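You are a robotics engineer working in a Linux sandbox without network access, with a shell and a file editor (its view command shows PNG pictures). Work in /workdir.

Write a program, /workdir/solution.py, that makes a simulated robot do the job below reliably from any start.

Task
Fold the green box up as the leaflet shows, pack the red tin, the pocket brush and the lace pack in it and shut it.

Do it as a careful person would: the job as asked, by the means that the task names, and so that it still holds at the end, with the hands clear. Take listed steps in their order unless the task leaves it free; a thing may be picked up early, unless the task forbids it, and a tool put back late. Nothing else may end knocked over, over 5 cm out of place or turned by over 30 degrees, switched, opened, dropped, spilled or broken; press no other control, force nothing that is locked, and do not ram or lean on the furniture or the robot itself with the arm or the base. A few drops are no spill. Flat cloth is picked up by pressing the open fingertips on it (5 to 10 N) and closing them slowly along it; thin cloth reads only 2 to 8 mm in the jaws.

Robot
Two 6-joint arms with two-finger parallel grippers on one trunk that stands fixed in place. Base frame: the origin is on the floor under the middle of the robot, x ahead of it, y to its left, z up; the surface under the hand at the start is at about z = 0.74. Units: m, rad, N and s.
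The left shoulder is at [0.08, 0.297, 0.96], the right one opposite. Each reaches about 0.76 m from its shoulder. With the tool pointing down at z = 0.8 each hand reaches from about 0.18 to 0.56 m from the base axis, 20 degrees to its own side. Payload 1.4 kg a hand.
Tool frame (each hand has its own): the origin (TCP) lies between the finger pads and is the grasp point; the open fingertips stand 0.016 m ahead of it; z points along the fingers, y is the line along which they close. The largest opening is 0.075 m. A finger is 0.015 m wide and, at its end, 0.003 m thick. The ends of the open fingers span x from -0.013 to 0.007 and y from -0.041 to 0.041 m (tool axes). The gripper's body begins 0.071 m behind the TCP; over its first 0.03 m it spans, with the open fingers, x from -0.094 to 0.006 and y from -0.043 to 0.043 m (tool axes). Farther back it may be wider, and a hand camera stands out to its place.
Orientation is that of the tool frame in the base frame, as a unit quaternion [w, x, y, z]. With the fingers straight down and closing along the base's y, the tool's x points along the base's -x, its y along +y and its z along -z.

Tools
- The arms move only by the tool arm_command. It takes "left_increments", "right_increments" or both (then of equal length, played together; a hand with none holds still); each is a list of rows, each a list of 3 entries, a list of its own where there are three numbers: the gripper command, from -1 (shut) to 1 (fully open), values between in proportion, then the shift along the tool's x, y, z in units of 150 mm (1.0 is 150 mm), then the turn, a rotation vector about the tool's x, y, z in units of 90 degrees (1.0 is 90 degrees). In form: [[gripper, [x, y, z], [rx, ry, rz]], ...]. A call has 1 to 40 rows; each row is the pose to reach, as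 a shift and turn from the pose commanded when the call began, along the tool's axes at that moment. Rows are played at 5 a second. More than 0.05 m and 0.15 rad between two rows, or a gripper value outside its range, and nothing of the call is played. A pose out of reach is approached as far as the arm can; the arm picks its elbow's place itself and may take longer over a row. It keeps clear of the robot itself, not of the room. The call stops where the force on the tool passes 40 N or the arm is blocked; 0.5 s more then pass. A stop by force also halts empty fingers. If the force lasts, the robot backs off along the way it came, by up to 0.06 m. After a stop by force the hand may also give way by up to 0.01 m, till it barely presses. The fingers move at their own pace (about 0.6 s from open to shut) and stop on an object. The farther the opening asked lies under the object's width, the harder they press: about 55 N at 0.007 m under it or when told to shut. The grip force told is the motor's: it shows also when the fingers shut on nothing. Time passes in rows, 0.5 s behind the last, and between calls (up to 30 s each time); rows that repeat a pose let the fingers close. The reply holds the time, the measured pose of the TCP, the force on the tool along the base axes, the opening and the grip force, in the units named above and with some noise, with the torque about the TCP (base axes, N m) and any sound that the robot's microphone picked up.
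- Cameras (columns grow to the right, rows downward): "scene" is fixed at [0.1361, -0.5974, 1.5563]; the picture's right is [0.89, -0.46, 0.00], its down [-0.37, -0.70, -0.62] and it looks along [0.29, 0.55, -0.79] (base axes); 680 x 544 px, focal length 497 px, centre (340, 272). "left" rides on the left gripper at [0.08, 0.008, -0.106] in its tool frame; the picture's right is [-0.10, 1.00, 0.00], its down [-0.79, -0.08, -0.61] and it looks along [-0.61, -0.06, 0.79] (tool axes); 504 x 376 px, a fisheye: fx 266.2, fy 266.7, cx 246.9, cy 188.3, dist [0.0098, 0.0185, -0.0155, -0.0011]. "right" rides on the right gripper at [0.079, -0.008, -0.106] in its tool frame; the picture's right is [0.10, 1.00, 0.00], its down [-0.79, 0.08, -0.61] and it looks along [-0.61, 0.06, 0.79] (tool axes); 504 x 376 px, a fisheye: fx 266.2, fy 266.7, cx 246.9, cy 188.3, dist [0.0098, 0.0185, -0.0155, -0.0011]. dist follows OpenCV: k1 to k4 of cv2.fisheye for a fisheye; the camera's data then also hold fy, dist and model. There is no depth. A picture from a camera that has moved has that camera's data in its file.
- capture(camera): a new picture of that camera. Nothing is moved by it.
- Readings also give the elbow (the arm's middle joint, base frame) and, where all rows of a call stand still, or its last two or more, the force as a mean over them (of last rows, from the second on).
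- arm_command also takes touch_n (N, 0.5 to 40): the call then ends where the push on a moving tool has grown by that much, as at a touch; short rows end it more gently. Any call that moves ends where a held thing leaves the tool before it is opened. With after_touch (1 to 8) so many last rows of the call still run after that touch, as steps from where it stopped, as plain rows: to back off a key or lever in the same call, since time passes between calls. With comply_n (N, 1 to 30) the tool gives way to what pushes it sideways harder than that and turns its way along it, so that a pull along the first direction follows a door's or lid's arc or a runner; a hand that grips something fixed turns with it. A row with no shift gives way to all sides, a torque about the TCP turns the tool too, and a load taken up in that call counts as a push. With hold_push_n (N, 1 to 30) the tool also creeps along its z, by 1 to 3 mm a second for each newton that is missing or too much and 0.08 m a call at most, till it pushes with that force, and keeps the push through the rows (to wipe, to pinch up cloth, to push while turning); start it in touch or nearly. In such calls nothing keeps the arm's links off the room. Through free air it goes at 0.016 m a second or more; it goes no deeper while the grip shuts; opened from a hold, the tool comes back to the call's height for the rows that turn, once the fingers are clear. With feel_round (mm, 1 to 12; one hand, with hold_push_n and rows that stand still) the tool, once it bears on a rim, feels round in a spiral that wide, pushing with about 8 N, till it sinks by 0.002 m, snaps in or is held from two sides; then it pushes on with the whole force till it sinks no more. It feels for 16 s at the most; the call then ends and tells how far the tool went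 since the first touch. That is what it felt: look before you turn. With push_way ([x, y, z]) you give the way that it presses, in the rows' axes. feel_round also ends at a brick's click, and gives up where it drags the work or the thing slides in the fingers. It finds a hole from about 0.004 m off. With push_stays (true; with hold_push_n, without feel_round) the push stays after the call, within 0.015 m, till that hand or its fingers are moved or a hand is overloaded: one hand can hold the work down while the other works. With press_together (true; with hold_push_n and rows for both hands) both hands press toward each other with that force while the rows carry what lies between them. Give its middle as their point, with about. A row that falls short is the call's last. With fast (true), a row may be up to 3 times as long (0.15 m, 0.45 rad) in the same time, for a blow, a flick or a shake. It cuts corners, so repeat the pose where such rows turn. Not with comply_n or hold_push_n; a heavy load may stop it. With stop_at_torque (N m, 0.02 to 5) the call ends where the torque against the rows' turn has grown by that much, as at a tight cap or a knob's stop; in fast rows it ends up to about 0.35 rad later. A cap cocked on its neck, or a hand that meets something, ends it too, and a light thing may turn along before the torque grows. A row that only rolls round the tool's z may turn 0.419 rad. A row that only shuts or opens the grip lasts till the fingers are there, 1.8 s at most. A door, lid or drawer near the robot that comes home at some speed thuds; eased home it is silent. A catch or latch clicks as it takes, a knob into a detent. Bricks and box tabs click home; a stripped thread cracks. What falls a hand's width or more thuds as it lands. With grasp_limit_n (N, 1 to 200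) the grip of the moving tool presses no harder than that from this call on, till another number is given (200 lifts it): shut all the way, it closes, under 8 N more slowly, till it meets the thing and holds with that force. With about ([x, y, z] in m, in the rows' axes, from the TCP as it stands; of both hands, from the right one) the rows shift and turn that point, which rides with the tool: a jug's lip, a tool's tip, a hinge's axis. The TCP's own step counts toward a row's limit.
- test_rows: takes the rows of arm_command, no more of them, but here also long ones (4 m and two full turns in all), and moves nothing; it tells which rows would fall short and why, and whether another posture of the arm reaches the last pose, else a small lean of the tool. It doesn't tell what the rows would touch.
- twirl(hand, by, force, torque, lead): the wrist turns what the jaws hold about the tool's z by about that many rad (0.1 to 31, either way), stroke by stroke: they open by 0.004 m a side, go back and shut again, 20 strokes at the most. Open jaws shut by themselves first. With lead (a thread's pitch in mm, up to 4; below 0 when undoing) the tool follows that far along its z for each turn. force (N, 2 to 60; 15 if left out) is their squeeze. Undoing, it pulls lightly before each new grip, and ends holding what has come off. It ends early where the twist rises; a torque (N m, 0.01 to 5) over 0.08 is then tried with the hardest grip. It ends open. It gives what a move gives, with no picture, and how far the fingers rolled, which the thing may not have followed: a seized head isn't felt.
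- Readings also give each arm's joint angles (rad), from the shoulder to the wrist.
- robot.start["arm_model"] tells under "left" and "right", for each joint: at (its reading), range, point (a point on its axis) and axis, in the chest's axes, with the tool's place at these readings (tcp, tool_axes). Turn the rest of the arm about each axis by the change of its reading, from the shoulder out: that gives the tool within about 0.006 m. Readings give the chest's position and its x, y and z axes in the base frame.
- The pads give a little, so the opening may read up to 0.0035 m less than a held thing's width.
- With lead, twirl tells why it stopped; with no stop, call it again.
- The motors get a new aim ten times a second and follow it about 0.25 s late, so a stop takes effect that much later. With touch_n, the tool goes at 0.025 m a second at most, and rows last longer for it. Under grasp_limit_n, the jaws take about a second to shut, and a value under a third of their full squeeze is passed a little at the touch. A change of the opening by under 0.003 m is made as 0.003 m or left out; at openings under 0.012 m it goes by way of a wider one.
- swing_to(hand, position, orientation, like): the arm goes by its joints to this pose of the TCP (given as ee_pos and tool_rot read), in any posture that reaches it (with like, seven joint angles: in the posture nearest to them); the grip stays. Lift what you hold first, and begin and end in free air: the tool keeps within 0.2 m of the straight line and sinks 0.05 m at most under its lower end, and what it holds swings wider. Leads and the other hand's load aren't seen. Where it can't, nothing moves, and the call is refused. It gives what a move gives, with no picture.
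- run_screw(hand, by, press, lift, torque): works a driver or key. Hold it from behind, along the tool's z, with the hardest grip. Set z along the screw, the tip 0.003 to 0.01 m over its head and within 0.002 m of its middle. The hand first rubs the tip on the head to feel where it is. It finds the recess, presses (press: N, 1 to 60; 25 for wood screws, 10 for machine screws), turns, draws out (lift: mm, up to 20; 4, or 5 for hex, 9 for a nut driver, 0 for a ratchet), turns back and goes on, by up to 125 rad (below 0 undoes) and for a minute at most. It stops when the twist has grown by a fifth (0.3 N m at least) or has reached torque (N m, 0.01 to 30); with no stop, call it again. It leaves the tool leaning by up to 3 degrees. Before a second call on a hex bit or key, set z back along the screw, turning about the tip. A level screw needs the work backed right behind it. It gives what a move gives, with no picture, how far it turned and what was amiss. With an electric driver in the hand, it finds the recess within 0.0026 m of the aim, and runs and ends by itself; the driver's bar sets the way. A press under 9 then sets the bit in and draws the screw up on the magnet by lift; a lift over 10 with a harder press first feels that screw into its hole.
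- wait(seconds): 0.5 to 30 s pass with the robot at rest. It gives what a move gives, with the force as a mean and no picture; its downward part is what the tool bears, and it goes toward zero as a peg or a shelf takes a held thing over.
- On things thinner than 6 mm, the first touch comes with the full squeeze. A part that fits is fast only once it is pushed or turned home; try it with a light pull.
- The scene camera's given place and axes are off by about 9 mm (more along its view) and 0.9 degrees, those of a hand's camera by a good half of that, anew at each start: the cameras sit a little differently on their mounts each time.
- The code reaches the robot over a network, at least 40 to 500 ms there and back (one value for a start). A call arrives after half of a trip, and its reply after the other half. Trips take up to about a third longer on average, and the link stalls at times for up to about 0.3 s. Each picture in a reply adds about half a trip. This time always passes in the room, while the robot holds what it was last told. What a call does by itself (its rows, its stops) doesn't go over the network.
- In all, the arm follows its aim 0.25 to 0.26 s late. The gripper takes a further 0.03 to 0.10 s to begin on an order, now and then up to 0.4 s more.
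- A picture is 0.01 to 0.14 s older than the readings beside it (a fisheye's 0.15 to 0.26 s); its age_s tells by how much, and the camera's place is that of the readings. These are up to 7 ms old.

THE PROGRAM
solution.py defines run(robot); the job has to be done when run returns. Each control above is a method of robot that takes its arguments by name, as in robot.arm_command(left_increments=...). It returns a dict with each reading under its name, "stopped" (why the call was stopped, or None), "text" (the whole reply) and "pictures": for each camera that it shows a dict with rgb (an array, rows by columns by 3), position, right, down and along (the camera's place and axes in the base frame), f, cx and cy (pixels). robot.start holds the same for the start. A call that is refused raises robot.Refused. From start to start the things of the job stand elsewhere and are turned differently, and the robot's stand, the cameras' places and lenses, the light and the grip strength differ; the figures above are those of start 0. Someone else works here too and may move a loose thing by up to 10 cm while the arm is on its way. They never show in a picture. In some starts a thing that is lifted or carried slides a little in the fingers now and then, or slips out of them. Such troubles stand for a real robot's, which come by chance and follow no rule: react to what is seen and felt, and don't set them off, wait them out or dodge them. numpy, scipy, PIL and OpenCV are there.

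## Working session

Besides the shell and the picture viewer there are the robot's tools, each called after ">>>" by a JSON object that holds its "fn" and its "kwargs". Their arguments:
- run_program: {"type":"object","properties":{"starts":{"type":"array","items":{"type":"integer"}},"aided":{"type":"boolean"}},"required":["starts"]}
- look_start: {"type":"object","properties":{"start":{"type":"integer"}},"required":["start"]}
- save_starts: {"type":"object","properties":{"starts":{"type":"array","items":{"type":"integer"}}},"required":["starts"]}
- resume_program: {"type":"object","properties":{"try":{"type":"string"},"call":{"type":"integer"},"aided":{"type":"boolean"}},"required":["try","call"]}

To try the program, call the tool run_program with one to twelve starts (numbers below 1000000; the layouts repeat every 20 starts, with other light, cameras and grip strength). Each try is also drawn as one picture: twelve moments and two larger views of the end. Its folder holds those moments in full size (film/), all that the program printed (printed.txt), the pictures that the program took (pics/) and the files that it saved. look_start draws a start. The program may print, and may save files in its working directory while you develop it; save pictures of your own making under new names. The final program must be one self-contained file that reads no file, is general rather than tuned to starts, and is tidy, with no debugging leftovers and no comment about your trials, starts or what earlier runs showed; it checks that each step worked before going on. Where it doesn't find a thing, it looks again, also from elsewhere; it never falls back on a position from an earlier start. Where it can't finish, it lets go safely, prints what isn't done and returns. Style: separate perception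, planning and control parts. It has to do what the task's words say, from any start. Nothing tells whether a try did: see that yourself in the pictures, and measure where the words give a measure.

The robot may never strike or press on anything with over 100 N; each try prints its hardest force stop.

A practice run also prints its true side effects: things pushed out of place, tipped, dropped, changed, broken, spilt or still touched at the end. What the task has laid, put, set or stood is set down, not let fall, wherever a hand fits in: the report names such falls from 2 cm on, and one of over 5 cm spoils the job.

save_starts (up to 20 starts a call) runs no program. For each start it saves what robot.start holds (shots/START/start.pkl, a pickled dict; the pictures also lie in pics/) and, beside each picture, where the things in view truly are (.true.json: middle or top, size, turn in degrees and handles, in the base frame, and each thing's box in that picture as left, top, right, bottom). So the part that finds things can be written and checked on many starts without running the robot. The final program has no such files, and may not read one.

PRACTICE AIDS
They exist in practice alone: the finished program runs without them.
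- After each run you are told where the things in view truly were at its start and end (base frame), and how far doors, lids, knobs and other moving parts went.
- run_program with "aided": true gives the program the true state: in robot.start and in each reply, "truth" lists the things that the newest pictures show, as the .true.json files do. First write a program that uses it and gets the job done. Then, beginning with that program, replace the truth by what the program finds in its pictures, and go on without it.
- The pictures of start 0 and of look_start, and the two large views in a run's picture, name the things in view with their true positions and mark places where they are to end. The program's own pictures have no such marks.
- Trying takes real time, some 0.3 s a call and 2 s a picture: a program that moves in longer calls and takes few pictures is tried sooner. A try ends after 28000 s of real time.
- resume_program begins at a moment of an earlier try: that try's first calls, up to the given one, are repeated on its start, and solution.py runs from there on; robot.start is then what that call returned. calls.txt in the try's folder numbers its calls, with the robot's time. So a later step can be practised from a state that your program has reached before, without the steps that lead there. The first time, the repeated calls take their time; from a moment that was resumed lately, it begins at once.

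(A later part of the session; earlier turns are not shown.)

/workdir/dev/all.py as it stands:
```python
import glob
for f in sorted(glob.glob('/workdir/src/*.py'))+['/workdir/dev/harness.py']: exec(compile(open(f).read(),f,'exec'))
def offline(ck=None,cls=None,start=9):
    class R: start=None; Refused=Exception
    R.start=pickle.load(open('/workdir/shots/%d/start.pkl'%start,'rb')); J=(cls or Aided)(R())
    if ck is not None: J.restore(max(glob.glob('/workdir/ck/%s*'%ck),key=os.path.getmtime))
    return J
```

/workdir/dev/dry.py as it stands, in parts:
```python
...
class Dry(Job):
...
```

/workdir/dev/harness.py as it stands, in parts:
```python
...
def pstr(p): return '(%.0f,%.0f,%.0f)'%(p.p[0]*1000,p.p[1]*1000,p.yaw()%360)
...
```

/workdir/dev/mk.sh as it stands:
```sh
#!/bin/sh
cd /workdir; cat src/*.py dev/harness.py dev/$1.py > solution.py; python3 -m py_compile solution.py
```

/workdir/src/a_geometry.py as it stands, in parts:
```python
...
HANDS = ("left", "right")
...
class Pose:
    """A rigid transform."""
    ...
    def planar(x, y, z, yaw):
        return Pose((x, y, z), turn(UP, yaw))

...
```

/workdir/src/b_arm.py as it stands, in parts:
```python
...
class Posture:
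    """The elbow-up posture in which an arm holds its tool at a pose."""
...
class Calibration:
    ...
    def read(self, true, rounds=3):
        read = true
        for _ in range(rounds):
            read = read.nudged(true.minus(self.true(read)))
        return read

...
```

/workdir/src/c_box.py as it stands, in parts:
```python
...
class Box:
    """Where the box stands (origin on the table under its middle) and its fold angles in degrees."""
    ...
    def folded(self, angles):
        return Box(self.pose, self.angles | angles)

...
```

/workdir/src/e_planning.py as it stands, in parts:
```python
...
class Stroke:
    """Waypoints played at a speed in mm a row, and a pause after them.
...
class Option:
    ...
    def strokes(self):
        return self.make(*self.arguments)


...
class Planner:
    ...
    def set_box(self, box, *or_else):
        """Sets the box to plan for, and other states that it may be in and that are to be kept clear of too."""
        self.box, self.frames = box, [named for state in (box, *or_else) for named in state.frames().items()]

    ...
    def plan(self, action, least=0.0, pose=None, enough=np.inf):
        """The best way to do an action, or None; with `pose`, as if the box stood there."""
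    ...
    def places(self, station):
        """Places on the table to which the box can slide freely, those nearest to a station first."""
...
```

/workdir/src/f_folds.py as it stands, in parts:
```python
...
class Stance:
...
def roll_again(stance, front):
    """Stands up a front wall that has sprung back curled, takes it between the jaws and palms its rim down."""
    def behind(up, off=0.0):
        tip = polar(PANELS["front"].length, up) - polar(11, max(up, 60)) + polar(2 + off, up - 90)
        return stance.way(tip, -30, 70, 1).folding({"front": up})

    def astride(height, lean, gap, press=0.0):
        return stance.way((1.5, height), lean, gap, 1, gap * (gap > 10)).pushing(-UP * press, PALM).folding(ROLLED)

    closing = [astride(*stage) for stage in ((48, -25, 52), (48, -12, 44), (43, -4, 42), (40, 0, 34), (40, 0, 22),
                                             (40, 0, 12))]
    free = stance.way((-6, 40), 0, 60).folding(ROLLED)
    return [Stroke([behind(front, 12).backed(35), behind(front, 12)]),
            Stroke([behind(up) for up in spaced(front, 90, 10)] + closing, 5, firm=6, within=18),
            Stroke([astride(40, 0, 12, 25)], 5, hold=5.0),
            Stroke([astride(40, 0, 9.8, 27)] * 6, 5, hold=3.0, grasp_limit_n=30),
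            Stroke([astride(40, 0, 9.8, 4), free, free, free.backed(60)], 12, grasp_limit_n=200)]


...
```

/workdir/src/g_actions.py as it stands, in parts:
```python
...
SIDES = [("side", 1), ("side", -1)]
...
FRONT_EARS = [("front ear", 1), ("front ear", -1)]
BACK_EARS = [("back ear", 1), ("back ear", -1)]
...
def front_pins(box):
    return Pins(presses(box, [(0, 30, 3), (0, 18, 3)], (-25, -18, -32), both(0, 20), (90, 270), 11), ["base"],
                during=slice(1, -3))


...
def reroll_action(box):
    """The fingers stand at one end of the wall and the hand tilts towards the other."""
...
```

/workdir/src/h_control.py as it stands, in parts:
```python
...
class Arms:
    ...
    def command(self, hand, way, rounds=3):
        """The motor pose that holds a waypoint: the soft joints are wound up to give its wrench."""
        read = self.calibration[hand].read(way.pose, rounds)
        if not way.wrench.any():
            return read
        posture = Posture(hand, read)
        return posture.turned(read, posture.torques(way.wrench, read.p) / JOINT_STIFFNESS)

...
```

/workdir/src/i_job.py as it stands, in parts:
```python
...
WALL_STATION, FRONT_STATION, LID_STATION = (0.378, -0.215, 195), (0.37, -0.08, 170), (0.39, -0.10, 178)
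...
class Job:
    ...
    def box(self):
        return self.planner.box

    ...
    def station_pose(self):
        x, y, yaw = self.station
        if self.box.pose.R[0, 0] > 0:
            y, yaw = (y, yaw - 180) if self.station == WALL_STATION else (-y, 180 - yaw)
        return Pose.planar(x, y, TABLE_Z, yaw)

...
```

```bash
cd /workdir && cat > dev/q9.py <<'E'
import sys; sys.argv=sys.argv[:1]
exec(open('/workdir/dev/dry.py').read())
ang=dict.fromkeys(SIDES+FRONT_EARS+BACK_EARS,90)|{'front':52,'rim':35,'inner':75}
J=Dry(19); box=Box(Pose.planar(.37,-.08,.74,170)).folded(ang)
o=reroll_action(box).options[6]
for w in (o.strokes[0].ways[0],o.strokes[1].ways[3],o.strokes[1].ways[-1],o.strokes[-2].ways[-1]):
    for h in HANDS:
        p=Posture(h,J.arms.command(h,w)); print(h,np.degrees(p.joints),'%.2f'%p.margin,end='   ')
    print()
for k in range(20):
    J=Dry(k); J.station=FRONT_STATION; P=J.planner; P.set_box(J.box.folded(ang))
    here=next(P.places(J.station_pose()),J.box.pose); P.set_box(Box(here,J.box.angles)); A=reroll_action(J.box); best=(0,None,None); t=time.time()
    for n,pose in enumerate(itertools.islice(P.places(J.station_pose()),500)):
        p=P.plan(A,max(best[0],.05),pose,enough=.85)
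        if p: best=(p.worth,p.hand,pstr(pose),n)
        if best[0]>=.7: break
    print(k,pstr(here),best,'%.0fs'%(time.time()-t),flush=True)
E
python3 dev/q9.py
```

```text
left [-36.   25.1 133.3 -17.7 -11.5 142.2] -0.42   right [  57.6   66.5   49.8   79.9  -36.8 -114.7] 0.06   
left [-41.6  31.9 124.  -16.1  -8.  137.8] -0.35   right [  53.4   56.3   72.    64.9  -37.9 -119.8] -0.03   
left [-48.5  38.1 109.5   9.3  16.6 144.7] -0.47   right [  49.8   40.8  103.4   20.4  -23.6 -123.2] -0.09   
left [-48.4  45.3 114.2  14.3  16.3 144.9] -0.47   right [  49.9   48.5  107.5   24.1  -23.2 -123.2] -0.09   
0 (370,-80,170) (0.754452432664639, 'left', '(370,-60,202)', 201) 3s
1 (370,-80,170) (0.754452432664639, 'left', '(370,-60,202)', 201) 3s
2 (370,-80,170) (0.6531406994132373, 'left', '(370,0,194)', 176) 3s
3 (370,-80,170) (0.754452432664639, 'left', '(370,-60,202)', 201) 3s
4 (370,-80,170) (0.754452432664639, 'left', '(370,-60,202)', 184) 3s
5 (370,-80,170) (0.714866396203072, 'left', '(370,20,194)', 327) 5s
6 (370,-160,10) (0.7915185143766897, 'right', '(355,-160,354)', 6) 1s
7 (370,-80,170) (0.754452432664639, 'left', '(370,-60,202)', 200) 3s
8 (370,-80,170) (0.754452432664639, 'left', '(370,-60,202)', 201) 3s
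9 (370,-80,170) (0.8638013166968559, 'left', '(370,-100,210)', 228) 6s
10 (370,-100,170) (0.30511756954085195, 'left', '(355,-240,186)', 219) 4s
11 (370,-80,170) (0.8638013166968559, 'left', '(370,-100,210)', 181) 6s
12 (370,-80,170) (0.754452432664639, 'left', '(370,-60,202)', 201) 3s
13 (370,-80,170) (0.754452432664639, 'left', '(370,-60,202)', 185) 3s
14 (370,-80,170) (0.40322338381475487, 'left', '(370,-160,194)', 152) 7s
15 (370,-80,170) (0.754452432664639, 'left', '(370,-60,202)', 201) 3s
16 (370,-80,170) (0.754452432664639, 'left', '(370,-60,202)', 201) 3s
17 (370,-80,170) (0.754452432664639, 'left', '(370,-60,202)', 178) 3s
18 (370,-80,170) (0.5684836451725627, 'left', '(370,-80,202)', 123) 7s
19 (370,-80,170) (0.3931704697079007, 'left', '(370,-100,194)', 87) 4s
```

```bash
cd /workdir && sh dev/mk.sh r16
```

```text
(no output)
```

>>> {"fn": "resume_program", "kwargs": {"try": "099_start219", "call": 587, "aided": true}}

```text
start 219: the program ran to its end; ended at 1628 s after 103 calls; force stops 0; side effects: none; picture: runs/110_start219/film.png
truly, at the start (base frame, m): green box middle [0.313, -0.161, 0.741], turned -167.0 degrees; red tin middle [0.386, 0.136, 0.757], turned 92.0 degrees; green box inside top [0.313, -0.163, 0.743], turned -167.0 degrees; pocket brush middle [0.301, 0.133, 0.758], turned 92.0 degrees; lace pack middle [0.221, 0.131, 0.756], turned 92.0 degrees; goods board middle [0.311, 0.134, 0.744], turned 92.0 degrees; green box front wall middle [0.289, -0.053, 0.741], turned to -0.0 degrees (shut 90.0, open 0.0); green box wall top middle [0.282, -0.021, 0.741], turned to -0.0 degrees (shut 90.0, open 0.0); green box inner wall middle [0.275, 0.01, 0.741], turned to -0.0 degrees (shut 90.0, open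 0.0); green box left side middle [0.431, -0.135, 0.741], turned to 0.0 degrees (shut 90.0, open 0.0); green box right side middle [0.195, -0.187, 0.741], turned to -0.0 degrees (shut 90.0, open 0.0); green box left front ear middle [0.407, -0.03, 0.741], turned to -0.0 degrees (shut 90.0, open 0.0); green box right front ear middle [0.172, -0.082, 0.741], turned to -0.0 degrees (shut 90.0, open 0.0); green box back wall middle [0.337, -0.269, 0.741], turned to -0.0 degrees (shut 90.0, open 0.0); green box left back ear middle [0.454, -0.24, 0.741], turned to 0.0 degrees (shut 90.0, open 0.0); green box right back ear middle [0.219, -0.292, 0.741], turned to 0.0 degrees (shut 90.0, open 0.0)
truly, at the end (base frame, m): green box middle [0.376, -0.057, 0.742], turned -170.0 degrees; red tin middle [0.386, 0.136, 0.757], turned 92.0 degrees; green box inside top [0.377, -0.058, 0.743], turned -170.0 degrees; pocket brush middle [0.301, 0.133, 0.758], turned 92.0 degrees; lace pack middle [0.221, 0.131, 0.756], turned 92.0 degrees; green box inner wall middle [0.361, 0.031, 0.8], turned to 75.1 degrees (shut 90.0, open 0.0); green box wall top middle [0.355, 0.059, 0.791], turned to 40.0 degrees (shut 90.0, open 0.0); green box left front ear middle [0.423, 0.032, 0.77], turned to 89.3 degrees (shut 90.0, open 0.0); green box front wall middle [0.359, 0.041, 0.765], turned to 52.1 degrees (shut 90.0, open 0.0); green box right front ear middle [0.301, 0.011, 0.771], turned to 87.0 degrees (shut 90.0, open 0.0); green box left side middle [0.466, -0.04, 0.771], turned to 91.3 degrees (shut 90.0, open 0.0); green box right side middle [0.286, -0.073, 0.771], turned to 89.5 degrees (shut 90.0, open 0.0); green box left back ear middle [0.451, -0.123, 0.77], turned to 88.9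 degrees (shut 90.0, open 0.0); green box right back ear middle [0.329, -0.146, 0.771], turned to 88.3 degrees (shut 90.0, open 0.0); green box back wall middle [0.396, -0.166, 0.741], turned to -0.0 degrees (shut 90.0, open 0.0); goods board middle [0.311, 0.134, 0.744], turned 92.0 degrees
truly, parts that move: green box front wall turns from 90 (shut) to 0 (open) degrees: -0 at the start, -0 to 90.3 on the way, 52.1 at the end; green box wall top turns from 90 (shut) to 0 (open) degrees: -0 at the start, -0 to 69.6 on the way, 40 at the end; green box inner wall turns from 90 (shut) to 0 (open) degrees: -0 at the start, -0 to 120.9 on the way, 75.1 at the end; green box left side turns from 90 (shut) to 0 (open) degrees: 0 at the start, 0 to 91.4 on the way, 91.3 at the end; green box right side turns from 90 (shut) to 0 (open) degrees: -0 at the start, -0 to 89.9 on the way, 89.5 at the end; green box left front ear turns from 90 (shut) to 0 (open) degrees: -0 at the start, -0 to 89.9 on the way, 89.3 at the end; green box right front ear turns from 90 (shut) to 0 (open) degrees: -0 at the start, -0 to 89.9 on the way, 87 at the end; green box back wall turns from 90 (shut) to 0 (open) degrees: -0 at the start, -0.9 to -0 on the way, -0 at the end
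fr52 ri35 in75 s+90 fe+87 be+88 s-91 fe-89 be-89
plan 28.372562170028687
END fr52 ri40 in75 s+90 fe+87 be+88 s-91 fe-89 be-89 0
```

```bash
cd /workdir && cp dev/solution_099.py solution.py; cat runs/110_start219/log.txt | sed -E 's/ +/ /g; s/\.( |\])/\1/g' | cut -c1-170
```

```text
581 t1489 o56 pry r r0.74 p0.39#18 ~1: ri30 in80 be+90 | v5 0.86 at (435,-105,147) d [ 4 -3] 0.5
597 t1518 o58 drag r r1.00 p0.01#0 ~2: fr51 be+88 TRUE in74 | v3 0.90 at (372,-43,193) d [-1 3] -1.2
1 tip [-18 67] lag [0 3] g72 e [0 0] F2 fr52 ri37 in81 s+90 s-91 box [-1 0] 0
2 tip [-28 71] lag [ 0 -1] g72 e [0 0] F1 fr52 ri36 in75 s+90 s-91 box [-1 0] 0
3 tip [-34 76] lag [ 2 -2] g72 e [0 0] F2 fr56 ri36 in75 s+90 s-91 box [-1 0] 0
4 tip [-41 80] lag [ 2 -1] g72 e [-0 0] F4 fr65 ri36 in75 s+90 s-91 box [-1 0] 0
5 tip [-48 83] lag [ 2 -0] g72 e [-1 0] F2 fr75 ri36 in75 s+90 s-91 box [-1 0] 0
6 tip [-55 84] lag [ 3 -0] g72 e [-1 0] F2 fr83 ri36 in75 s+90 s-91 box [-1 0] 0
7 tip [-44 73] lag [1 1] g52 e [-2 -0] F3 fr89 ri36 in75 s+90 s-91 box [-1 0] 0
8 tip [-41 60] lag [-0 1] g43 e [-2 -0] F6 fr90 ri36 in75 s+90 s-91 box [-1 0] 0
9 tip [-42 53] lag [-1 5] g43 e [-2 -0] F4 fr90 ri36 in76 s+90 s-91 box [-1 0] 0
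10 tip [-33 47] lag [-1 5] g34 e [-2 -1] F3 fr90 ri40 in87 s+90 s-91 box [-1 0] 0
11 tip [-22 43] lag [-1 1] g22 e [-2 -2] F2 fr90 ri47 in102 s+90 s-91 box [-1 0] 0
12 tip [-11 40] lag [-1 -2] g11 e [-2 -2] F3 fr90 ri52 in121 s+90 s-91 box [-1 0] 0
13 tip [-8 32] lag [ 2 -10] g11 e [-2 -2] F19 fr90 ri67 in108 s+90 s-91 box [-1 0] 0
14 tip [-5 31] lag [ 3 -11] g9 e [0 0] F23 fr90 ri70 in110 s+90 s-91 box [-2 0] 1
15 tip [-38 97] lag [-2 2] g60 e [0 0] F4 fr52 ri40 in75 s+90 s-91 box [-3 3] 0
657 t1628 o61 reroll l r0.36 p0.00#2 pin ~1 ~1: fr53 ri33 TRUE ri40 in75 | v5 0.84 at (376,-44,192) d [-3 2] -0.6
```

```bash
cd /workdir && python3 - <<'E'
p='src/f_folds.py'; s=open(p).read()
s=s.replace('''            Stroke([astride(40, 0, 12, 25)], 5, hold=5.0),
            Stroke([astride(40, 0, 9.8, 27)] * 6, 5, hold=3.0, grasp_limit_n=30),
''','''            Stroke([astride(40, 0, 12, 30)], 5, hold=8.0),
            Stroke([astride(40, 0, 12, 30)], 5),
            Stroke([astride(40, 0, 12, 36)], 5, hold=8.0),
            Stroke([astride(40, 0, 12, 36)], 5),
            Stroke([astride(40, 0, 9.8, 36)] * 6, 5, hold=5.0, grasp_limit_n=8),
            Stroke([astride(40, 0, 9.8, 36)] * 6, 5, hold=3.0, grasp_limit_n=15),
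            Stroke([astride(40, 0, 9.8, 36)] * 6, 5, hold=3.0, grasp_limit_n=30),
            Stroke([astride(40, 0, 9.8, 36)] * 6, 5, hold=3.0, grasp_limit_n=4),
            Stroke([astride(40, 0, 15, 36)] * 6, 5, hold=3.0, grasp_limit_n=30),
            Stroke([astride(40, 0, 9.8, 36)] * 6, 5, hold=3.0, grasp_limit_n=30),
''')
open(p,'w').write(s)
E
sed -i 's/during=slice(1, -3))/during=slice(1, 2))/' src/g_actions.py; sh dev/mk.sh r16; sed -i 's/during=slice(1, 2))/during=slice(1, -3))/' src/g_actions.py
```

```text
(no output)
```

>>> {"fn": "resume_program", "kwargs": {"try": "099_start219", "call": 587, "aided": true}}

```text
start 219: the program ran to its end; ended at 1681 s after 125 calls; force stops 0; side effects: none; picture: runs/111_start219/film.png
truly, at the start (base frame, m): green box middle [0.313, -0.161, 0.741], turned -167.0 degrees; red tin middle [0.386, 0.136, 0.757], turned 92.0 degrees; green box inside top [0.313, -0.163, 0.743], turned -167.0 degrees; pocket brush middle [0.301, 0.133, 0.758], turned 92.0 degrees; lace pack middle [0.221, 0.131, 0.756], turned 92.0 degrees; goods board middle [0.311, 0.134, 0.744], turned 92.0 degrees; green box front wall middle [0.289, -0.053, 0.741], turned to -0.0 degrees (shut 90.0, open 0.0); green box wall top middle [0.282, -0.021, 0.741], turned to -0.0 degrees (shut 90.0, open 0.0); green box inner wall middle [0.275, 0.01, 0.741], turned to -0.0 degrees (shut 90.0, open 0.0); green box left side middle [0.431, -0.135, 0.741], turned to 0.0 degrees (shut 90.0, open 0.0); green box right side middle [0.195, -0.187, 0.741], turned to -0.0 degrees (shut 90.0, open 0.0); green box left front ear middle [0.407, -0.03, 0.741], turned to -0.0 degrees (shut 90.0, open 0.0); green box right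 front ear middle [0.172, -0.082, 0.741], turned to -0.0 degrees (shut 90.0, open 0.0); green box back wall middle [0.337, -0.269, 0.741], turned to -0.0 degrees (shut 90.0, open 0.0); green box left back ear middle [0.454, -0.24, 0.741], turned to 0.0 degrees (shut 90.0, open 0.0); green box right back ear middle [0.219, -0.292, 0.741], turned to 0.0 degrees (shut 90.0, open 0.0)
truly, at the end (base frame, m): green box middle [0.372, -0.053, 0.742], turned -168.0 degrees; red tin middle [0.386, 0.136, 0.757], turned 92.0 degrees; green box inside top [0.373, -0.054, 0.743], turned -168.0 degrees; pocket brush middle [0.301, 0.133, 0.758], turned 92.0 degrees; lace pack middle [0.221, 0.131, 0.756], turned 92.0 degrees; green box wall top middle [0.357, 0.024, 0.8], turned to 89.3 degrees (shut 90.0, open 0.0); green box inner wall middle [0.357, 0.02, 0.771], turned to 89.9 degrees (shut 90.0, open 0.0); green box front wall middle [0.356, 0.027, 0.771], turned to 89.5 degrees (shut 90.0, open 0.0); green box left side middle [0.461, -0.034, 0.771], turned to 91.3 degrees (shut 90.0, open 0.0); green box right side middle [0.283, -0.071, 0.771], turned to 89.3 degrees (shut 90.0, open 0.0); goods board middle [0.311, 0.134, 0.744], turned 92.0 degrees; green box left back ear middle [0.449, -0.117, 0.77], turned to 88.9 degrees (shut 90.0, open 0.0); green box right back ear middle [0.327, -0.143, 0.771], turned to 88.3 degrees (shut 90.0, open 0.0); green box back wall middle [0.395, -0.161, 0.742], turned to -0.0 degrees (shut 90.0, open 0.0); green box lid middle [0.416, -0.265, 0.741], turned to 0.0 degrees (shut 90.0, open 0.0); green box left lid wing middle [0.524, -0.246, 0.742], turned to 0.2 degrees (shut 90.0, open 0.0)
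truly, parts that move: green box front wall turns from 90 (shut) to 0 (open) degrees: -0 at the start, -0 to 90.3 on the way, 89.5 at the end; green box wall top turns from 90 (shut) to 0 (open) degrees: -0 at the start, -0 to 91 on the way, 89.3 at the end; green box inner wall turns from 90 (shut) to 0 (open) degrees: -0 at the start, -0 to 119.8 on the way, 89.9 at the end; green box left side turns from 90 (shut) to 0 (open) degrees: 0 at the start, 0 to 91.4 on the way, 91.3 at the end; green box right side turns from 90 (shut) to 0 (open) degrees: -0 at the start, -0 to 89.9 on the way, 89.3 at the end; green box left front ear turns from 90 (shut) to 0 (open) degrees: -0 at the start, -0 to 89.8 on the way, 89.6 at the end; green box right front ear turns from 90 (shut) to 0 (open) degrees: -0 at the start, -0 to 89.8 on the way, 89.6 at the end; green box back wall turns from 90 (shut) to 0 (open) degrees: -0 at the start, -1.6 to 0.1 on the way, -0 at the end
fr52 ri35 in75 s+90 fe+87 be+88 s-91 fe-89 be-89
plan 30.856747150421143
END fr90 ri89 in90 s+89 fe+90 be+88 s-91 fe-90 be-89 2
```

```bash
cd /workdir && cp dev/solution_099.py solution.py; cat runs/111_start219/log.txt | sed -E 's/ +/ /g; s/\.( |\])/\1/g' | cut -c1-170 | tail -n +12
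```

```text
10 tip [-34 47] lag [-2 5] g34 e [-2 -1] F3 fr90 ri40 in87 s+89 s-91 box [0 0] 0
11 tip [-20 42] lag [-1 0] g21 e [-2 -2] F4 fr90 ri48 in105 s+89 s-91 box [0 0] 0
12 tip [-11 41] lag [-1 -1] g12 e [-2 -2] F3 fr90 ri52 in120 s+89 s-91 box [0 0] 0
13 tip [-7 31] lag [ 3 -11] g12 e [-1 -2] F25 fr90 ri71 in103 s+89 s-91 box [-0 -1] 0
14 tip [-7 31] lag [ 3 -11] g12 e [0 0] F25 fr90 ri71 in103 s+89 s-91 box [-0 -1] 0
15 tip [-5 26] lag [ 5 -16] g12 e [0 0] F29 fr90 ri71 in103 s+89 s-91 box [-0 -1] 0
16 tip [-6 26] lag [ 4 -16] g12 e [0 0] F28 fr90 ri71 in103 s+89 s-91 box [-0 -1] 0
17 tip [-5 26] lag [ 3 -16] g11 e [0 0] F29 fr90 ri71 in103 s+89 s-91 box [-0 -1] 0
18 tip [-5 26] lag [ 3 -16] g11 e [0 0] F29 fr90 ri71 in104 s+89 s-91 box [-0 -1] 0
19 tip [-3 26] lag [ 4 -16] g10 e [0 0] F29 fr90 ri70 in109 s+89 s-91 box [-0 -1] 0
20 tip [-2 26] lag [ 5 -16] g9 e [0 0] F29 fr90 ri70 in110 s+89 s-91 box [-0 -1] 1
 ! 653 arm_command heard: click, click
21 tip [-4 25] lag [ 9 -17] g15 e [0 0] F28 fr90 ri90 in90 s+89 s-91 box [-1 -1] 0
22 tip [-3 24] lag [ 5 -18] g9 e [0 0] F28 fr90 ri91 in90 s+89 s-91 box [-1 -1] 1
23 tip [-36 96] lag [-1 1] g60 e [0 0] F9 fr90 ri89 in90 s+89 s-91 box [ 1 -2] 0
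679 t1681 o61 reroll l r0.34 p0.00#0 pin ~1 ~1: fr89 ri98 in89 fe+90 fe-90 TRUE ri89 | v5 0.93 at (372,-40,194) d [-1 -2] 0.3
```

```bash
cd /workdir && ls src dev | head -80 && cmp solution.py dev/solution_099.py; diff -r src dev/src_099
```

```text
dev:
a10.py
a11.py
a3.py
a4.py
a5.py
a6.py
a7.py
a8.py
a9.py
all.py
ap.py
ap2.py
b1.py
b2.py
b3.py
b4.py
b5.py
b6.py
b7.py
b8.py
b9.py
bias.py
c1.py
c2.py
cam.py
d1.py
dry.py
e1.py
e2.py
e3.py
end.py
g1.py
g2.py
g3.py
g4.py
harness.py
lay.py
lg.sh
lib.py
m2.py
maps.py
mk.sh
model.py
mont.py
ov.py
p1.py
q1.py
q2.py
q3.py
q4.py
q5.py
q6.py
q7.py
q8.py
q9.py
r1.py
r10.py
r11.py
r12.py
r13.py
r14.py
r15.py
r16.py
r2.py
r3.py
r4.py
r5.py
r6.py
r7.py
r8.py
r9.py
reflow.py
rp.py
s1.py
s2.py
s3.py
s4.py
s5.py
s6.py
diff -r src/f_folds.py dev/src_099/f_folds.py
8,9d7
< ROLLED = {"front": 90, "rim": 90, "inner": 90}
< PALM = (-90, 0, -71)  # the edge of the gripper's body, in mm in the tool's frame
197a196,225
> def flatten_rim(crease, tilt, angle):
>     """Sharpens the rim's crease: the lower finger stands the front wall up, the higher one presses on its ridge."""
>     gap, side = 20.5 / abs(math.sin(math.radians(tilt))), np.sign(tilt)
>     higher = (0.5, side * gap / 2, 16)
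> 
>     def way(up, height, off=0.0, force=(0, 0, 0)):
>         spread = gap * math.cos(math.radians(tilt))
>         R = turn(UP, side * math.degrees(math.asin((12.5 + off) / spread))) @ turn((1, 0, 0), tilt) @ DOWN
>         x, z = polar(PANELS["front"].length, up) + [-5, height]
>         held = place(crease.R @ R, crease(np.array([x, side * spread, z]) * MM), gap, higher)
>         return held.pushing(crease.R @ force, higher).folding({"front": max(up, angle)})
> 
>     before, rising = way(angle - 12, 18), spaced(angle, 90, 8)
>     return [Stroke([before.raised(45), before]), Stroke([way(up, 13) for up in rising], 6, firm=6, settle=1.5),
>             Stroke([way(90, 6, 0, (-2, 0, 0)), way(90, 6, 0, (-2, 0, -8)), way(90, 6, 8, (-3, 0, -10)),
>                     way(91, 2, 10, (-5, 0, -34))], 4, hold=7.0),
>             Stroke([way(90, 4, 8)] + [way(up, 14, 8) for up in rising[::-1]] + [before, before.raised(45)])]
> 
> 
> def push_front(stance, angle):
>     """The outer finger stands up a front wall that has sprung back, the inner one reaching over it."""
>     def behind(up, off=0.0):
>         tip = polar(PANELS["front"].length, up) - polar(11, max(up, 60)) + polar(2 + off, up - 90)
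>         return stance.way(tip, -30, 70, 1)
> 
>     return [Stroke([behind(angle, 12).backed(35), behind(angle, 12)]),
>             Stroke([behind(up) for up in spaced(angle, 90, 10)], 6, firm=6),
>             Stroke([stance.way((1.5, 48), lean, gap, 1) for lean, gap in ((-25, 52), (-12, 44), (-4, 42))], 5, firm=6)]
> 
> 
199a228,229
>     rolled = {"front": 90, "rim": 90, "inner": 90}
> 
201c231
<         return stance.way((0, 18), 2, gap, 1, gap if gap > 10 else 0).folding(ROLLED)
---
>         return stance.way((0, 18), 2, gap, 1, gap if gap > 10 else 0).folding(rolled)
207c237
<         return held.folding(ROLLED)
---
>         return held.folding(rolled)
209c239
<     eased, free = stance.way((-3.4, 19), 0, 25).folding(ROLLED), stance.way((-6, 22), 0, 75).folding(ROLLED)
---
>     eased, free = stance.way((-3.4, 19), 0, 25).folding(rolled), stance.way((-6, 22), 0, 75).folding(rolled)
224c254
<         rising = raise_front(stance, min(curl, 25), inset)
---
>         rising = raise_front(stance, min(curl, 25), inset) if curl < CURLED or front < 25 else push_front(stance, front)
226,252d255
< 
< 
< def roll_again(stance, front):
<     """Stands up a front wall that has sprung back curled, takes it between the jaws and palms its rim down."""
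<     def behind(up, off=0.0):
<         tip = polar(PANELS["front"].length, up) - polar(11, max(up, 60)) + polar(2 + off, up - 90)
<         return stance.way(tip, -30, 70, 1).folding({"front": up})
< 
<     def astride(height, lean, gap, press=0.0):
<         return stance.way((1.5, height), lean, gap, 1, gap * (gap > 10)).pushing(-UP * press, PALM).folding(ROLLED)
< 
<     closing = [astride(*stage) for stage in ((48, -25, 52), (48, -12, 44), (43, -4, 42), (40, 0, 34), (40, 0, 22),
<                                              (40, 0, 12))]
<     free = stance.way((-6, 40), 0, 60).folding(ROLLED)
<     return [Stroke([behind(front, 12).backed(35), behind(front, 12)]),
<             Stroke([behind(up) for up in spaced(front, 90, 10)] + closing, 5, firm=6, within=18),
<             Stroke([astride(40, 0, 12, 30)], 5, hold=8.0),
<             Stroke([astride(40, 0, 12, 30)], 5),
<             Stroke([astride(40, 0, 12, 36)], 5, hold=8.0),
<             Stroke([astride(40, 0, 12, 36)], 5),
<             Stroke([astride(40, 0, 9.8, 36)] * 6, 5, hold=5.0, grasp_limit_n=8),
<             Stroke([astride(40, 0, 9.8, 36)] * 6, 5, hold=3.0, grasp_limit_n=15),
<             Stroke([astride(40, 0, 9.8, 36)] * 6, 5, hold=3.0, grasp_limit_n=30),
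<             Stroke([astride(40, 0, 9.8, 36)] * 6, 5, hold=3.0, grasp_limit_n=4),
<             Stroke([astride(40, 0, 15, 36)] * 6, 5, hold=3.0, grasp_limit_n=30),
<             Stroke([astride(40, 0, 9.8, 36)] * 6, 5, hold=3.0, grasp_limit_n=30),
<             Stroke([astride(40, 0, 9.8, 4), free, free, free.backed(60)], 12, grasp_limit_n=200)]
diff -r src/g_actions.py dev/src_099/g_actions.py
99c99
< def front_pins(box):
---
> def front_pins(box, during=slice(None)):
101c101
<                 during=slice(1, -3))
---
>                 during=during)
110c110
<     pins, inset = front_pins(box), 44 - 5 * (failures % 3) * (curl(box) < 30)
---
>     pins, inset = front_pins(box, slice(1, -3)), 44 - 5 * (failures % 3) * (curl(box) < 30)
116,117c116
< def reroll_action(box):
<     """The fingers stand at one end of the wall and the hand tilts towards the other."""
---
> def flatten_action(box):
119,122c118,120
<     grips = [Stance(box.crease("front", side * along), spin, side * tilt)
<              for side, spin in ((1, 0), (-1, 180)) for tilt in (28, 31) for along in (55, 48, 65)]
<     return Action("reroll", [Option(0.0, roll_again, stance, box.angles["front"], pins=pins) for stance in grips],
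<                   FRONT, dict.fromkeys(FRONT, 90))
---
>     return Action("flatten", [Option(abs(tilt) / 150 - 0.13, flatten_rim, box.crease("front"), tilt,
>                                      box.angles["front"], pins=pins)
>                               for tilt in both(20, 28)], FRONT, {"rim": 52})
diff -r src/i_job.py dev/src_099/i_job.py
329c329
<         """Rolls the front wall over the ears until it stays there."""
---
>         """Rolls the front wall over the ears. A rim's crease that lags behind is sharpened first."""
334,335c334,336
<             curled = self.box.angles["front"] >= 25 and curl(self.box) >= CURLED
<             plan = self.prepare(reroll_action if curled else lambda box: roll_action(box, count))
---
>             if self.box.angles["front"] >= 25 and curl(self.box) >= (100 if count < 2 else CURLED):
>                 self.attempt(self.prepare(flatten_action), FRONT, self.box)
>             plan = self.prepare(lambda box: roll_action(box, count))
```

```bash
cd /workdir && sed -n 1,30p src/f_folds.py && sed -n 160,260p src/f_folds.py && sed -n 90,130p src/g_actions.py && sed -n 320,360p src/i_job.py; cat dev/r16.py; cat dev/mk.sh
```

```text
# =============================================================================
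# Planning: the strokes that fold a crease
# =============================================================================

KEEP = 0.57  # the share of a held fold that the card keeps
HOOKED = 82  # the front wall stands this steeply only while the inner wall hooks over the ears
CURLED = 70  # the rim and the inner wall together keep this much of a fold only once the rim's crease has given
ROLLED = {"front": 90, "rim": 90, "inner": 90}
PALM = (-90, 0, -71)  # the edge of the gripper's body, in mm in the tool's frame
GOODS_SQUEEZE = 9.0


def polar(radius, degrees):
    return radius * np.array([math.cos(math.radians(degrees)), math.sin(math.radians(degrees))])


def spaced(first, last, step):
    return np.linspace(first, last, max(1, math.ceil(abs(last - first) / step)) + 1)


class Stance:
    """How a hand stands at a crease: spun about its fingers, and tilted along the crease.

    Points are (x, z) in mm in the crease's frame; `lean` turns the hand the way the crease folds.
    """

    def __init__(self, crease, spin, tilt):
        self.crease = crease
        self.R = turn((1, 0, 0), tilt) @ axes_zy(-UP, (1, 0, 0)) @ turn(UP, spin)
        self.outer = round(self.R[0, 1])
    held, free = (stance.way(polar(34, 93), 3, gap) for gap in (0, 28))
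    return [Stroke([around.backed(40), around], 10), Stroke([held] * 3, 4, hold=4.0),
            Stroke([free, free, free.backed(40)], 12)]


def on_inner(stance, up, over, down, inset, lean, slack):
    """Puts one fingertip on the inner wall, `inset` mm from its edge, the other `slack` mm off the front wall."""
    top, slope, across = polar(PANELS["front"].length, up), up + over + down, polar(1, lean)
    edge = top + polar(PANELS["rim"].length, up + over) + polar(PANELS["inner"].length, slope)
    slope = max(slope, 105 + lean)
    inset = min(inset, edge[1] - 2.5) if slope < 90 else inset
    tip = edge - polar(inset, slope) + polar(3, slope - 90) + polar(2.1, lean - 45)
    gap = (top + polar(1.5, up - 90) - tip) @ across + slack
    gap = float(np.clip(min(gap, (tip[1] - 8) / max(-across[1], 0.01)), 0, 75))
    return stance.way(tip, lean, gap, -1).folding({"front": up, "rim": over, "inner": down})


def through(make, stance, *stages):
    """Waypoints made from rows of values, and from those between the rows."""
    columns = np.array(stages, float).T
    return [make(stance, *(np.interp(at, range(len(stages)), column) for column in columns))
            for at in spaced(0, len(stages) - 1, 0.34)]


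def raise_front(stance, pried, inset):
    """Raises the front wall by the inner wall's edge, then anew from near the rim, so that the rim's crease gives."""
    rising = through(on_inner, stance, (0, 0, pried, 18, -30, -75), (35, 6, pried + 8, 18, -30, -75),
                     (65, 8, pried + 12, 18, -30, -75), (88, 8, 33, 17, -30, -75))
    again = through(on_inner, stance, (32, 0, 20, inset, -30, 10), (60, 2, 22, inset, -30, 15),
                    (90, 5, 25, inset, -30, 26))
    breaking = through(on_inner, stance, (90, 15, 36, inset, -30, 26), (90, 50, 42, inset, -30, 22))
    outward = stance.crease.R[:, 0] * MM
    before, off, anew = (Way(way.pose.shifted(outward * 12), way.opening) for way in (rising[0], rising[3], again[0]))
    return [Stroke([before.raised(35), before]), Stroke(rising, 8, hold=3.0, firm=8),
            Stroke(rising[-3:3:-2] + [off, anew]), Stroke(again, 8, firm=8),
            Stroke(breaking, 4, firm=15, settle=1.5, or_past=True)]


def click_tabs(stance):
    """Squeezes the tabs over the base to their slots, then leans the hand so that its inner finger draws them in."""
    def pinch(gap):
        return stance.way((0, 18), 2, gap, 1, gap if gap > 10 else 0).folding(ROLLED)

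    def lever(lean, squeeze, press=16):
        gap = (9.8 + 40 * math.sin(math.radians(lean))) / math.cos(math.radians(lean))
        held = stance.way(np.array([1.5, PANELS["front"].length]) + polar(40, lean - 90), lean, gap, 1, 0, (0, -press))
        held.wrench[3:] += stance.crease.R @ [0, -44 * MM * squeeze, 0]
        return held.folding(ROLLED)

    eased, free = stance.way((-3.4, 19), 0, 25).folding(ROLLED), stance.way((-6, 22), 0, 75).folding(ROLLED)
    return [Stroke([pinch(gap) for gap in (19, 15, 9.8, 9.8, 9.8, 9.8)], 5, grasp_limit_n=30),
            Stroke([lever(0, 0), lever(0, 20), lever(3, 30), lever(5, 30), lever(7, 30)], 5, until_click=True),
            Stroke([lever(lean, 45) for lean in (8, 10, 12, 13)], 5, until_click=True, grasp_limit_n=45),
            Stroke([lever(5, 20, 8), eased] + [free] * 3 + [free.backed(70)], 12, grasp_limit_n=200)]


def roll_over(stance, front, curl, inset):
    """Raises the front wall, rolls the inner wall down behind the ears and clicks its tabs home."""
    rolling = through(on_inner, stance, (90, 70, 38, 40, -28, 18), (90, 86, 36, 34, -22, 12), (90, 90, 42, 18, -10, 5),
                      (90, 90, 50, 14, 2, 0), (90, 90, 62, 14, 2, 0), (90, 88, 74, 14, 2, 0))
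    if front >= HOOKED:
        before = on_inner(stance, 90, 90, 42, 18, 0, 8)
        rising, rolling = [Stroke([before.raised(50), before])], rolling[7:]
    else:
        rising = raise_front(stance, min(curl, 25), inset)
    return [*rising, Stroke(rolling, 5, firm=10, within=18), *click_tabs(stance)]


def roll_again(stance, front):
    """Stands up a front wall that has sprung back curled, takes it between the jaws and palms its rim down."""
    def behind(up, off=0.0):
        tip = polar(PANELS["front"].length, up) - polar(11, max(up, 60)) + polar(2 + off, up - 90)
        return stance.way(tip, -30, 70, 1).folding({"front": up})

    def astride(height, lean, gap, press=0.0):
        return stance.way((1.5, height), lean, gap, 1, gap * (gap > 10)).pushing(-UP * press, PALM).folding(ROLLED)

    closing = [astride(*stage) for stage in ((48, -25, 52), (48, -12, 44), (43, -4, 42), (40, 0, 34), (40, 0, 22),
                                             (40, 0, 12))]
    free = stance.way((-6, 40), 0, 60).folding(ROLLED)
    return [Stroke([behind(front, 12).backed(35), behind(front, 12)]),
            Stroke([behind(up) for up in spaced(front, 90, 10)] + closing, 5, firm=6, within=18),
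            Stroke([astride(40, 0, 12, 30)], 5, hold=8.0),
            Stroke([astride(40, 0, 12, 30)], 5),
            Stroke([astride(40, 0, 12, 36)], 5, hold=8.0),
            Stroke([astride(40, 0, 12, 36)], 5),
            Stroke([astride(40, 0, 9.8, 36)] * 6, 5, hold=5.0, grasp_limit_n=8),
            Stroke([astride(40, 0, 9.8, 36)] * 6, 5, hold=3.0, grasp_limit_n=15),
            Stroke([astride(40, 0, 9.8, 36)] * 6, 5, hold=3.0, grasp_limit_n=30),
            Stroke([astride(40, 0, 9.8, 36)] * 6, 5, hold=3.0, grasp_limit_n=4),
            Stroke([astride(40, 0, 15, 36)] * 6, 5, hold=3.0, grasp_limit_n=30),
            Stroke([astride(40, 0, 9.8, 36)] * 6, 5, hold=3.0, grasp_limit_n=30),
            Stroke([astride(40, 0, 9.8, 4), free, free, free.backed(60)], 12, grasp_limit_n=200)]


def lid_point(back, lid, along, off):
    """A point so many mm along the lid and off its outside, in the frame of the back wall's crease."""
    return polar(PANELS["back"].length, back) + polar(along, back + lid) + polar(off, back + lid - 90)


def flap_point(back, lid, flap, along, off):
                  [name, PANELS[name].parent])


def square_action(box, name):
    return Action("square", [Option(penalty, square, stance, box.angles[name])
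                             for penalty, stance in stances(box, name, (0, 180), both(0, 20, 35), both(0, 25))],
                  [name], {name: 90})


def front_pins(box):
    return Pins(presses(box, [(0, 30, 3), (0, 18, 3)], (-25, -18, -32), both(0, 20), (90, 270), 11), ["base"],
                during=slice(1, -3))


def curl(box):
    return box.angles["rim"] + box.angles["inner"]


def roll_action(box, failures=0):
    """Where the rim has not given at all, each new try pushes higher up on the inner wall."""
    pins, inset = front_pins(box), 44 - 5 * (failures % 3) * (curl(box) < 30)
    return Action("roll", [Option(penalty, roll_over, stance, box.angles["front"], curl(box), inset, pins=pins)
                           for penalty, stance in stances(box, "front", (0, 180), both(0, 12, 25, 35), (0,))],
                  FRONT, dict.fromkeys(FRONT, 90))


def reroll_action(box):
    """The fingers stand at one end of the wall and the hand tilts towards the other."""
    pins = front_pins(box)
    grips = [Stance(box.crease("front", side * along), spin, side * tilt)
             for side, spin in ((1, 0), (-1, 180)) for tilt in (28, 31) for along in (55, 48, 65)]
    return Action("reroll", [Option(0.0, roll_again, stance, box.angles["front"], pins=pins) for stance in grips],
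                  FRONT, dict.fromkeys(FRONT, 90))


def seat_action(box, force):
    spots = [(x, -76, 65) for x in both(0, 30)]
    return Action("seat", presses(box, spots, (-10, -20, 0), both(0, 20, 35), SPINS, force), FRONT)


def base_pins(box, folds):

    def square_sides(self):
        """The ear of a side that leans outward stands too high for the rim to fold over it."""
        for name in SIDES:
            with contextlib.suppress(Failure):
                self.work("squaring the side", lambda: self.box.angles[name] >= 85,
                          lambda box: square_action(box, name), family(name), 2)

    def hook_front(self):
        """Rolls the front wall over the ears until it stays there."""
        for count in range(6):
            if self.box.angles["front"] >= HOOKED:
                return
            self.square_sides()
            curled = self.box.angles["front"] >= 25 and curl(self.box) >= CURLED
            plan = self.prepare(reroll_action if curled else lambda box: roll_action(box, count))
            self.attempt(plan, FRONT, self.box.folded(plan.outcome))
        if self.box.angles["front"] < HOOKED:
            raise Failure("the front wall does not stay up")

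    def roll_front(self):
        self.crease("inner", 14)
        self.station, self.arms.clicks = FRONT_STATION, 0
        for force in (21, 26, 30, 30):
            self.hook_front()
            seated = self.attempt(self.prepare(lambda box: seat_action(box, force)), FRONT, self.box)
            if seated and self.box.angles["front"] >= HOOKED:
                if self.arms.clicks >= 2:
                    break
                self.attempt(self.prepare(roll_action), FRONT, self.box)
        self.hook_front()
        if self.arms.clicks < 2:
            print("The front wall's tabs were not heard to click home.")
        self.locked = FRONT + SIDES
        self.planner.set_box(self.box.folded(dict.fromkeys(self.locked, 90)))

    def crease_lid(self):
        self.move_to(LID_STATION)
        self.crease("flap", 62)
        for name in WINGS:
            self.crease(name, 88)
def adopt(robot,ck):
    J=Aided(robot); A=J.arms; J.restore(max(glob.glob('/workdir/ck/%s*'%ck),key=os.path.getmtime)); A.wait(.5)
    A.commanded={h:A.read(h) for h in HANDS}; A.way={h:Way(A.pose(h),A.gap(h)) for h in HANDS}; A.adrift.update(HANDS)
    J.cameras.look('scene'); J.cameras.look('right'); J.cameras.look('left')
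    J.planner.set_box(Box(J.true_pose().nudged(J.off),J.box.angles|tangles(J.robot))); J.station=FRONT_STATION; A.clicks=0
    return J

def run(robot):
    J=adopt(robot,'138[12].'); print(astr(tangles(J.robot))); J.observe('left',FRONT,J.box); spyroll(J,('reroll',))
    t=time.time(); plan=J.prepare(reroll_action); print('plan',time.time()-t)
    J.attempt(plan, FRONT, J.box.folded(dict.fromkeys(FRONT, 90))); print('END',astr(tangles(J.robot)),J.arms.clicks)
#!/bin/sh
cd /workdir; cat src/*.py dev/harness.py dev/$1.py > solution.py; python3 -m py_compile solution.py
```

```bash
cd /workdir && ls runs | tail -8; cat runs/111*/log.txt | tail -80; wc -l src/*.py
```

```text
104_start219
105_start219
106_start219
107_start219
108_start219
109_start219
110_start219
111_start219
581 t1490 o56 pry r r0.74 p0.39#18 ~1: ri28 in82 be+90 TRUE ri35 in75 | v5 0.86 at (435,-105,147) d [ 4 -3] 0.5
597 t1520 o58 drag r r1.00 p0.01#0 ~1: fr51 TRUE ri35 in74 | v3 0.90 at (371,-43,193) d [-1  3] -0.7
1 tip [-19.  68.] lag [-1.  3.] g72 e [0. 0.] F1 fr52 ri37 in80 s+89 s-91 box [0. 0.] 0
2 tip [-27.  70.] lag [ 0. -2.] g72 e [0. 0.] F1 fr52 ri36 in75 s+89 s-91 box [0. 0.] 0
3 tip [-34.  77.] lag [ 1. -1.] g72 e [-0.  0.] F1 fr57 ri36 in75 s+89 s-91 box [0. 0.] 0
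4 tip [-40.  80.] lag [ 2. -1.] g72 e [-0.  0.] F6 fr65 ri36 in75 s+89 s-91 box [0. 0.] 0
5 tip [-48.  83.] lag [ 2. -0.] g72 e [-1.  0.] F2 fr75 ri36 in75 s+89 s-91 box [0. 0.] 0
6 tip [-56.  85.] lag [2. 0.] g72 e [-1.  0.] F2 fr84 ri36 in75 s+89 s-91 box [0. 0.] 0
7 tip [-42.  72.] lag [2. 1.] g52 e [-2. -0.] F3 fr87 ri36 in75 s+89 s-91 box [0. 0.] 0
8 tip [-41.  60.] lag [-1.  1.] g43 e [-2. -0.] F4 fr90 ri36 in75 s+89 s-91 box [0. 0.] 0
9 tip [-42.  52.] lag [-2.  4.] g43 e [-2. -1.] F8 fr90 ri36 in77 s+89 s-91 box [0. 0.] 0
10 tip [-34.  47.] lag [-2.  5.] g34 e [-2. -1.] F3 fr90 ri40 in87 s+89 s-91 box [0. 0.] 0
11 tip [-20.  42.] lag [-1.  0.] g21 e [-2. -2.] F4 fr90 ri48 in105 s+89 s-91 box [0. 0.] 0
12 tip [-11.  41.] lag [-1. -1.] g12 e [-2. -2.] F3 fr90 ri52 in120 s+89 s-91 box [0. 0.] 0
13 tip [-7. 31.] lag [  3. -11.] g12 e [-1. -2.] F25 fr90 ri71 in103 s+89 s-91 box [-0. -1.] 0
14 tip [-7. 31.] lag [  3. -11.] g12 e [0. 0.] F25 fr90 ri71 in103 s+89 s-91 box [-0. -1.] 0
15 tip [-5. 26.] lag [  5. -16.] g12 e [0. 0.] F29 fr90 ri71 in103 s+89 s-91 box [-0. -1.] 0
16 tip [-6. 26.] lag [  4. -16.] g12 e [0. 0.] F28 fr90 ri71 in103 s+89 s-91 box [-0. -1.] 0
17 tip [-5. 26.] lag [  3. -16.] g11 e [0. 0.] F29 fr90 ri71 in103 s+89 s-91 box [-0. -1.] 0
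18 tip [-5. 26.] lag [  3. -16.] g11 e [0. 0.] F29 fr90 ri71 in104 s+89 s-91 box [-0. -1.] 0
19 tip [-3. 26.] lag [  4. -16.] g10 e [0. 0.] F29 fr90 ri70 in109 s+89 s-91 box [-0. -1.] 0
20 tip [-2. 26.] lag [  5. -16.] g9 e [0. 0.] F29 fr90 ri70 in110 s+89 s-91 box [-0. -1.] 1
  ! 653 arm_command heard: click, click
21 tip [-4. 25.] lag [  9. -17.] g15 e [0. 0.] F28 fr90 ri90 in90 s+89 s-91 box [-1. -1.] 0
22 tip [-3. 24.] lag [  5. -18.] g9 e [0. 0.] F28 fr90 ri91 in90 s+89 s-91 box [-1. -1.] 1
23 tip [-36.  96.] lag [-1.  1.] g60 e [0. 0.] F9 fr90 ri89 in90 s+89 s-91 box [ 1. -2.] 0
679 t1681 o61 reroll l r0.34 p0.00#0 pin ~1 ~1: fr89 ri98 in89 fe+90 fe-90 TRUE ri89 | v5 0.93 at (372,-40,194) d [-1 -2] 0.3
   131 src/a_geometry.py
   129 src/b_arm.py
   144 src/c_box.py
   483 src/d_vision.py
   317 src/e_planning.py
   369 src/f_folds.py
   244 src/g_actions.py
   194 src/h_control.py
   468 src/i_job.py
  2479 total
```

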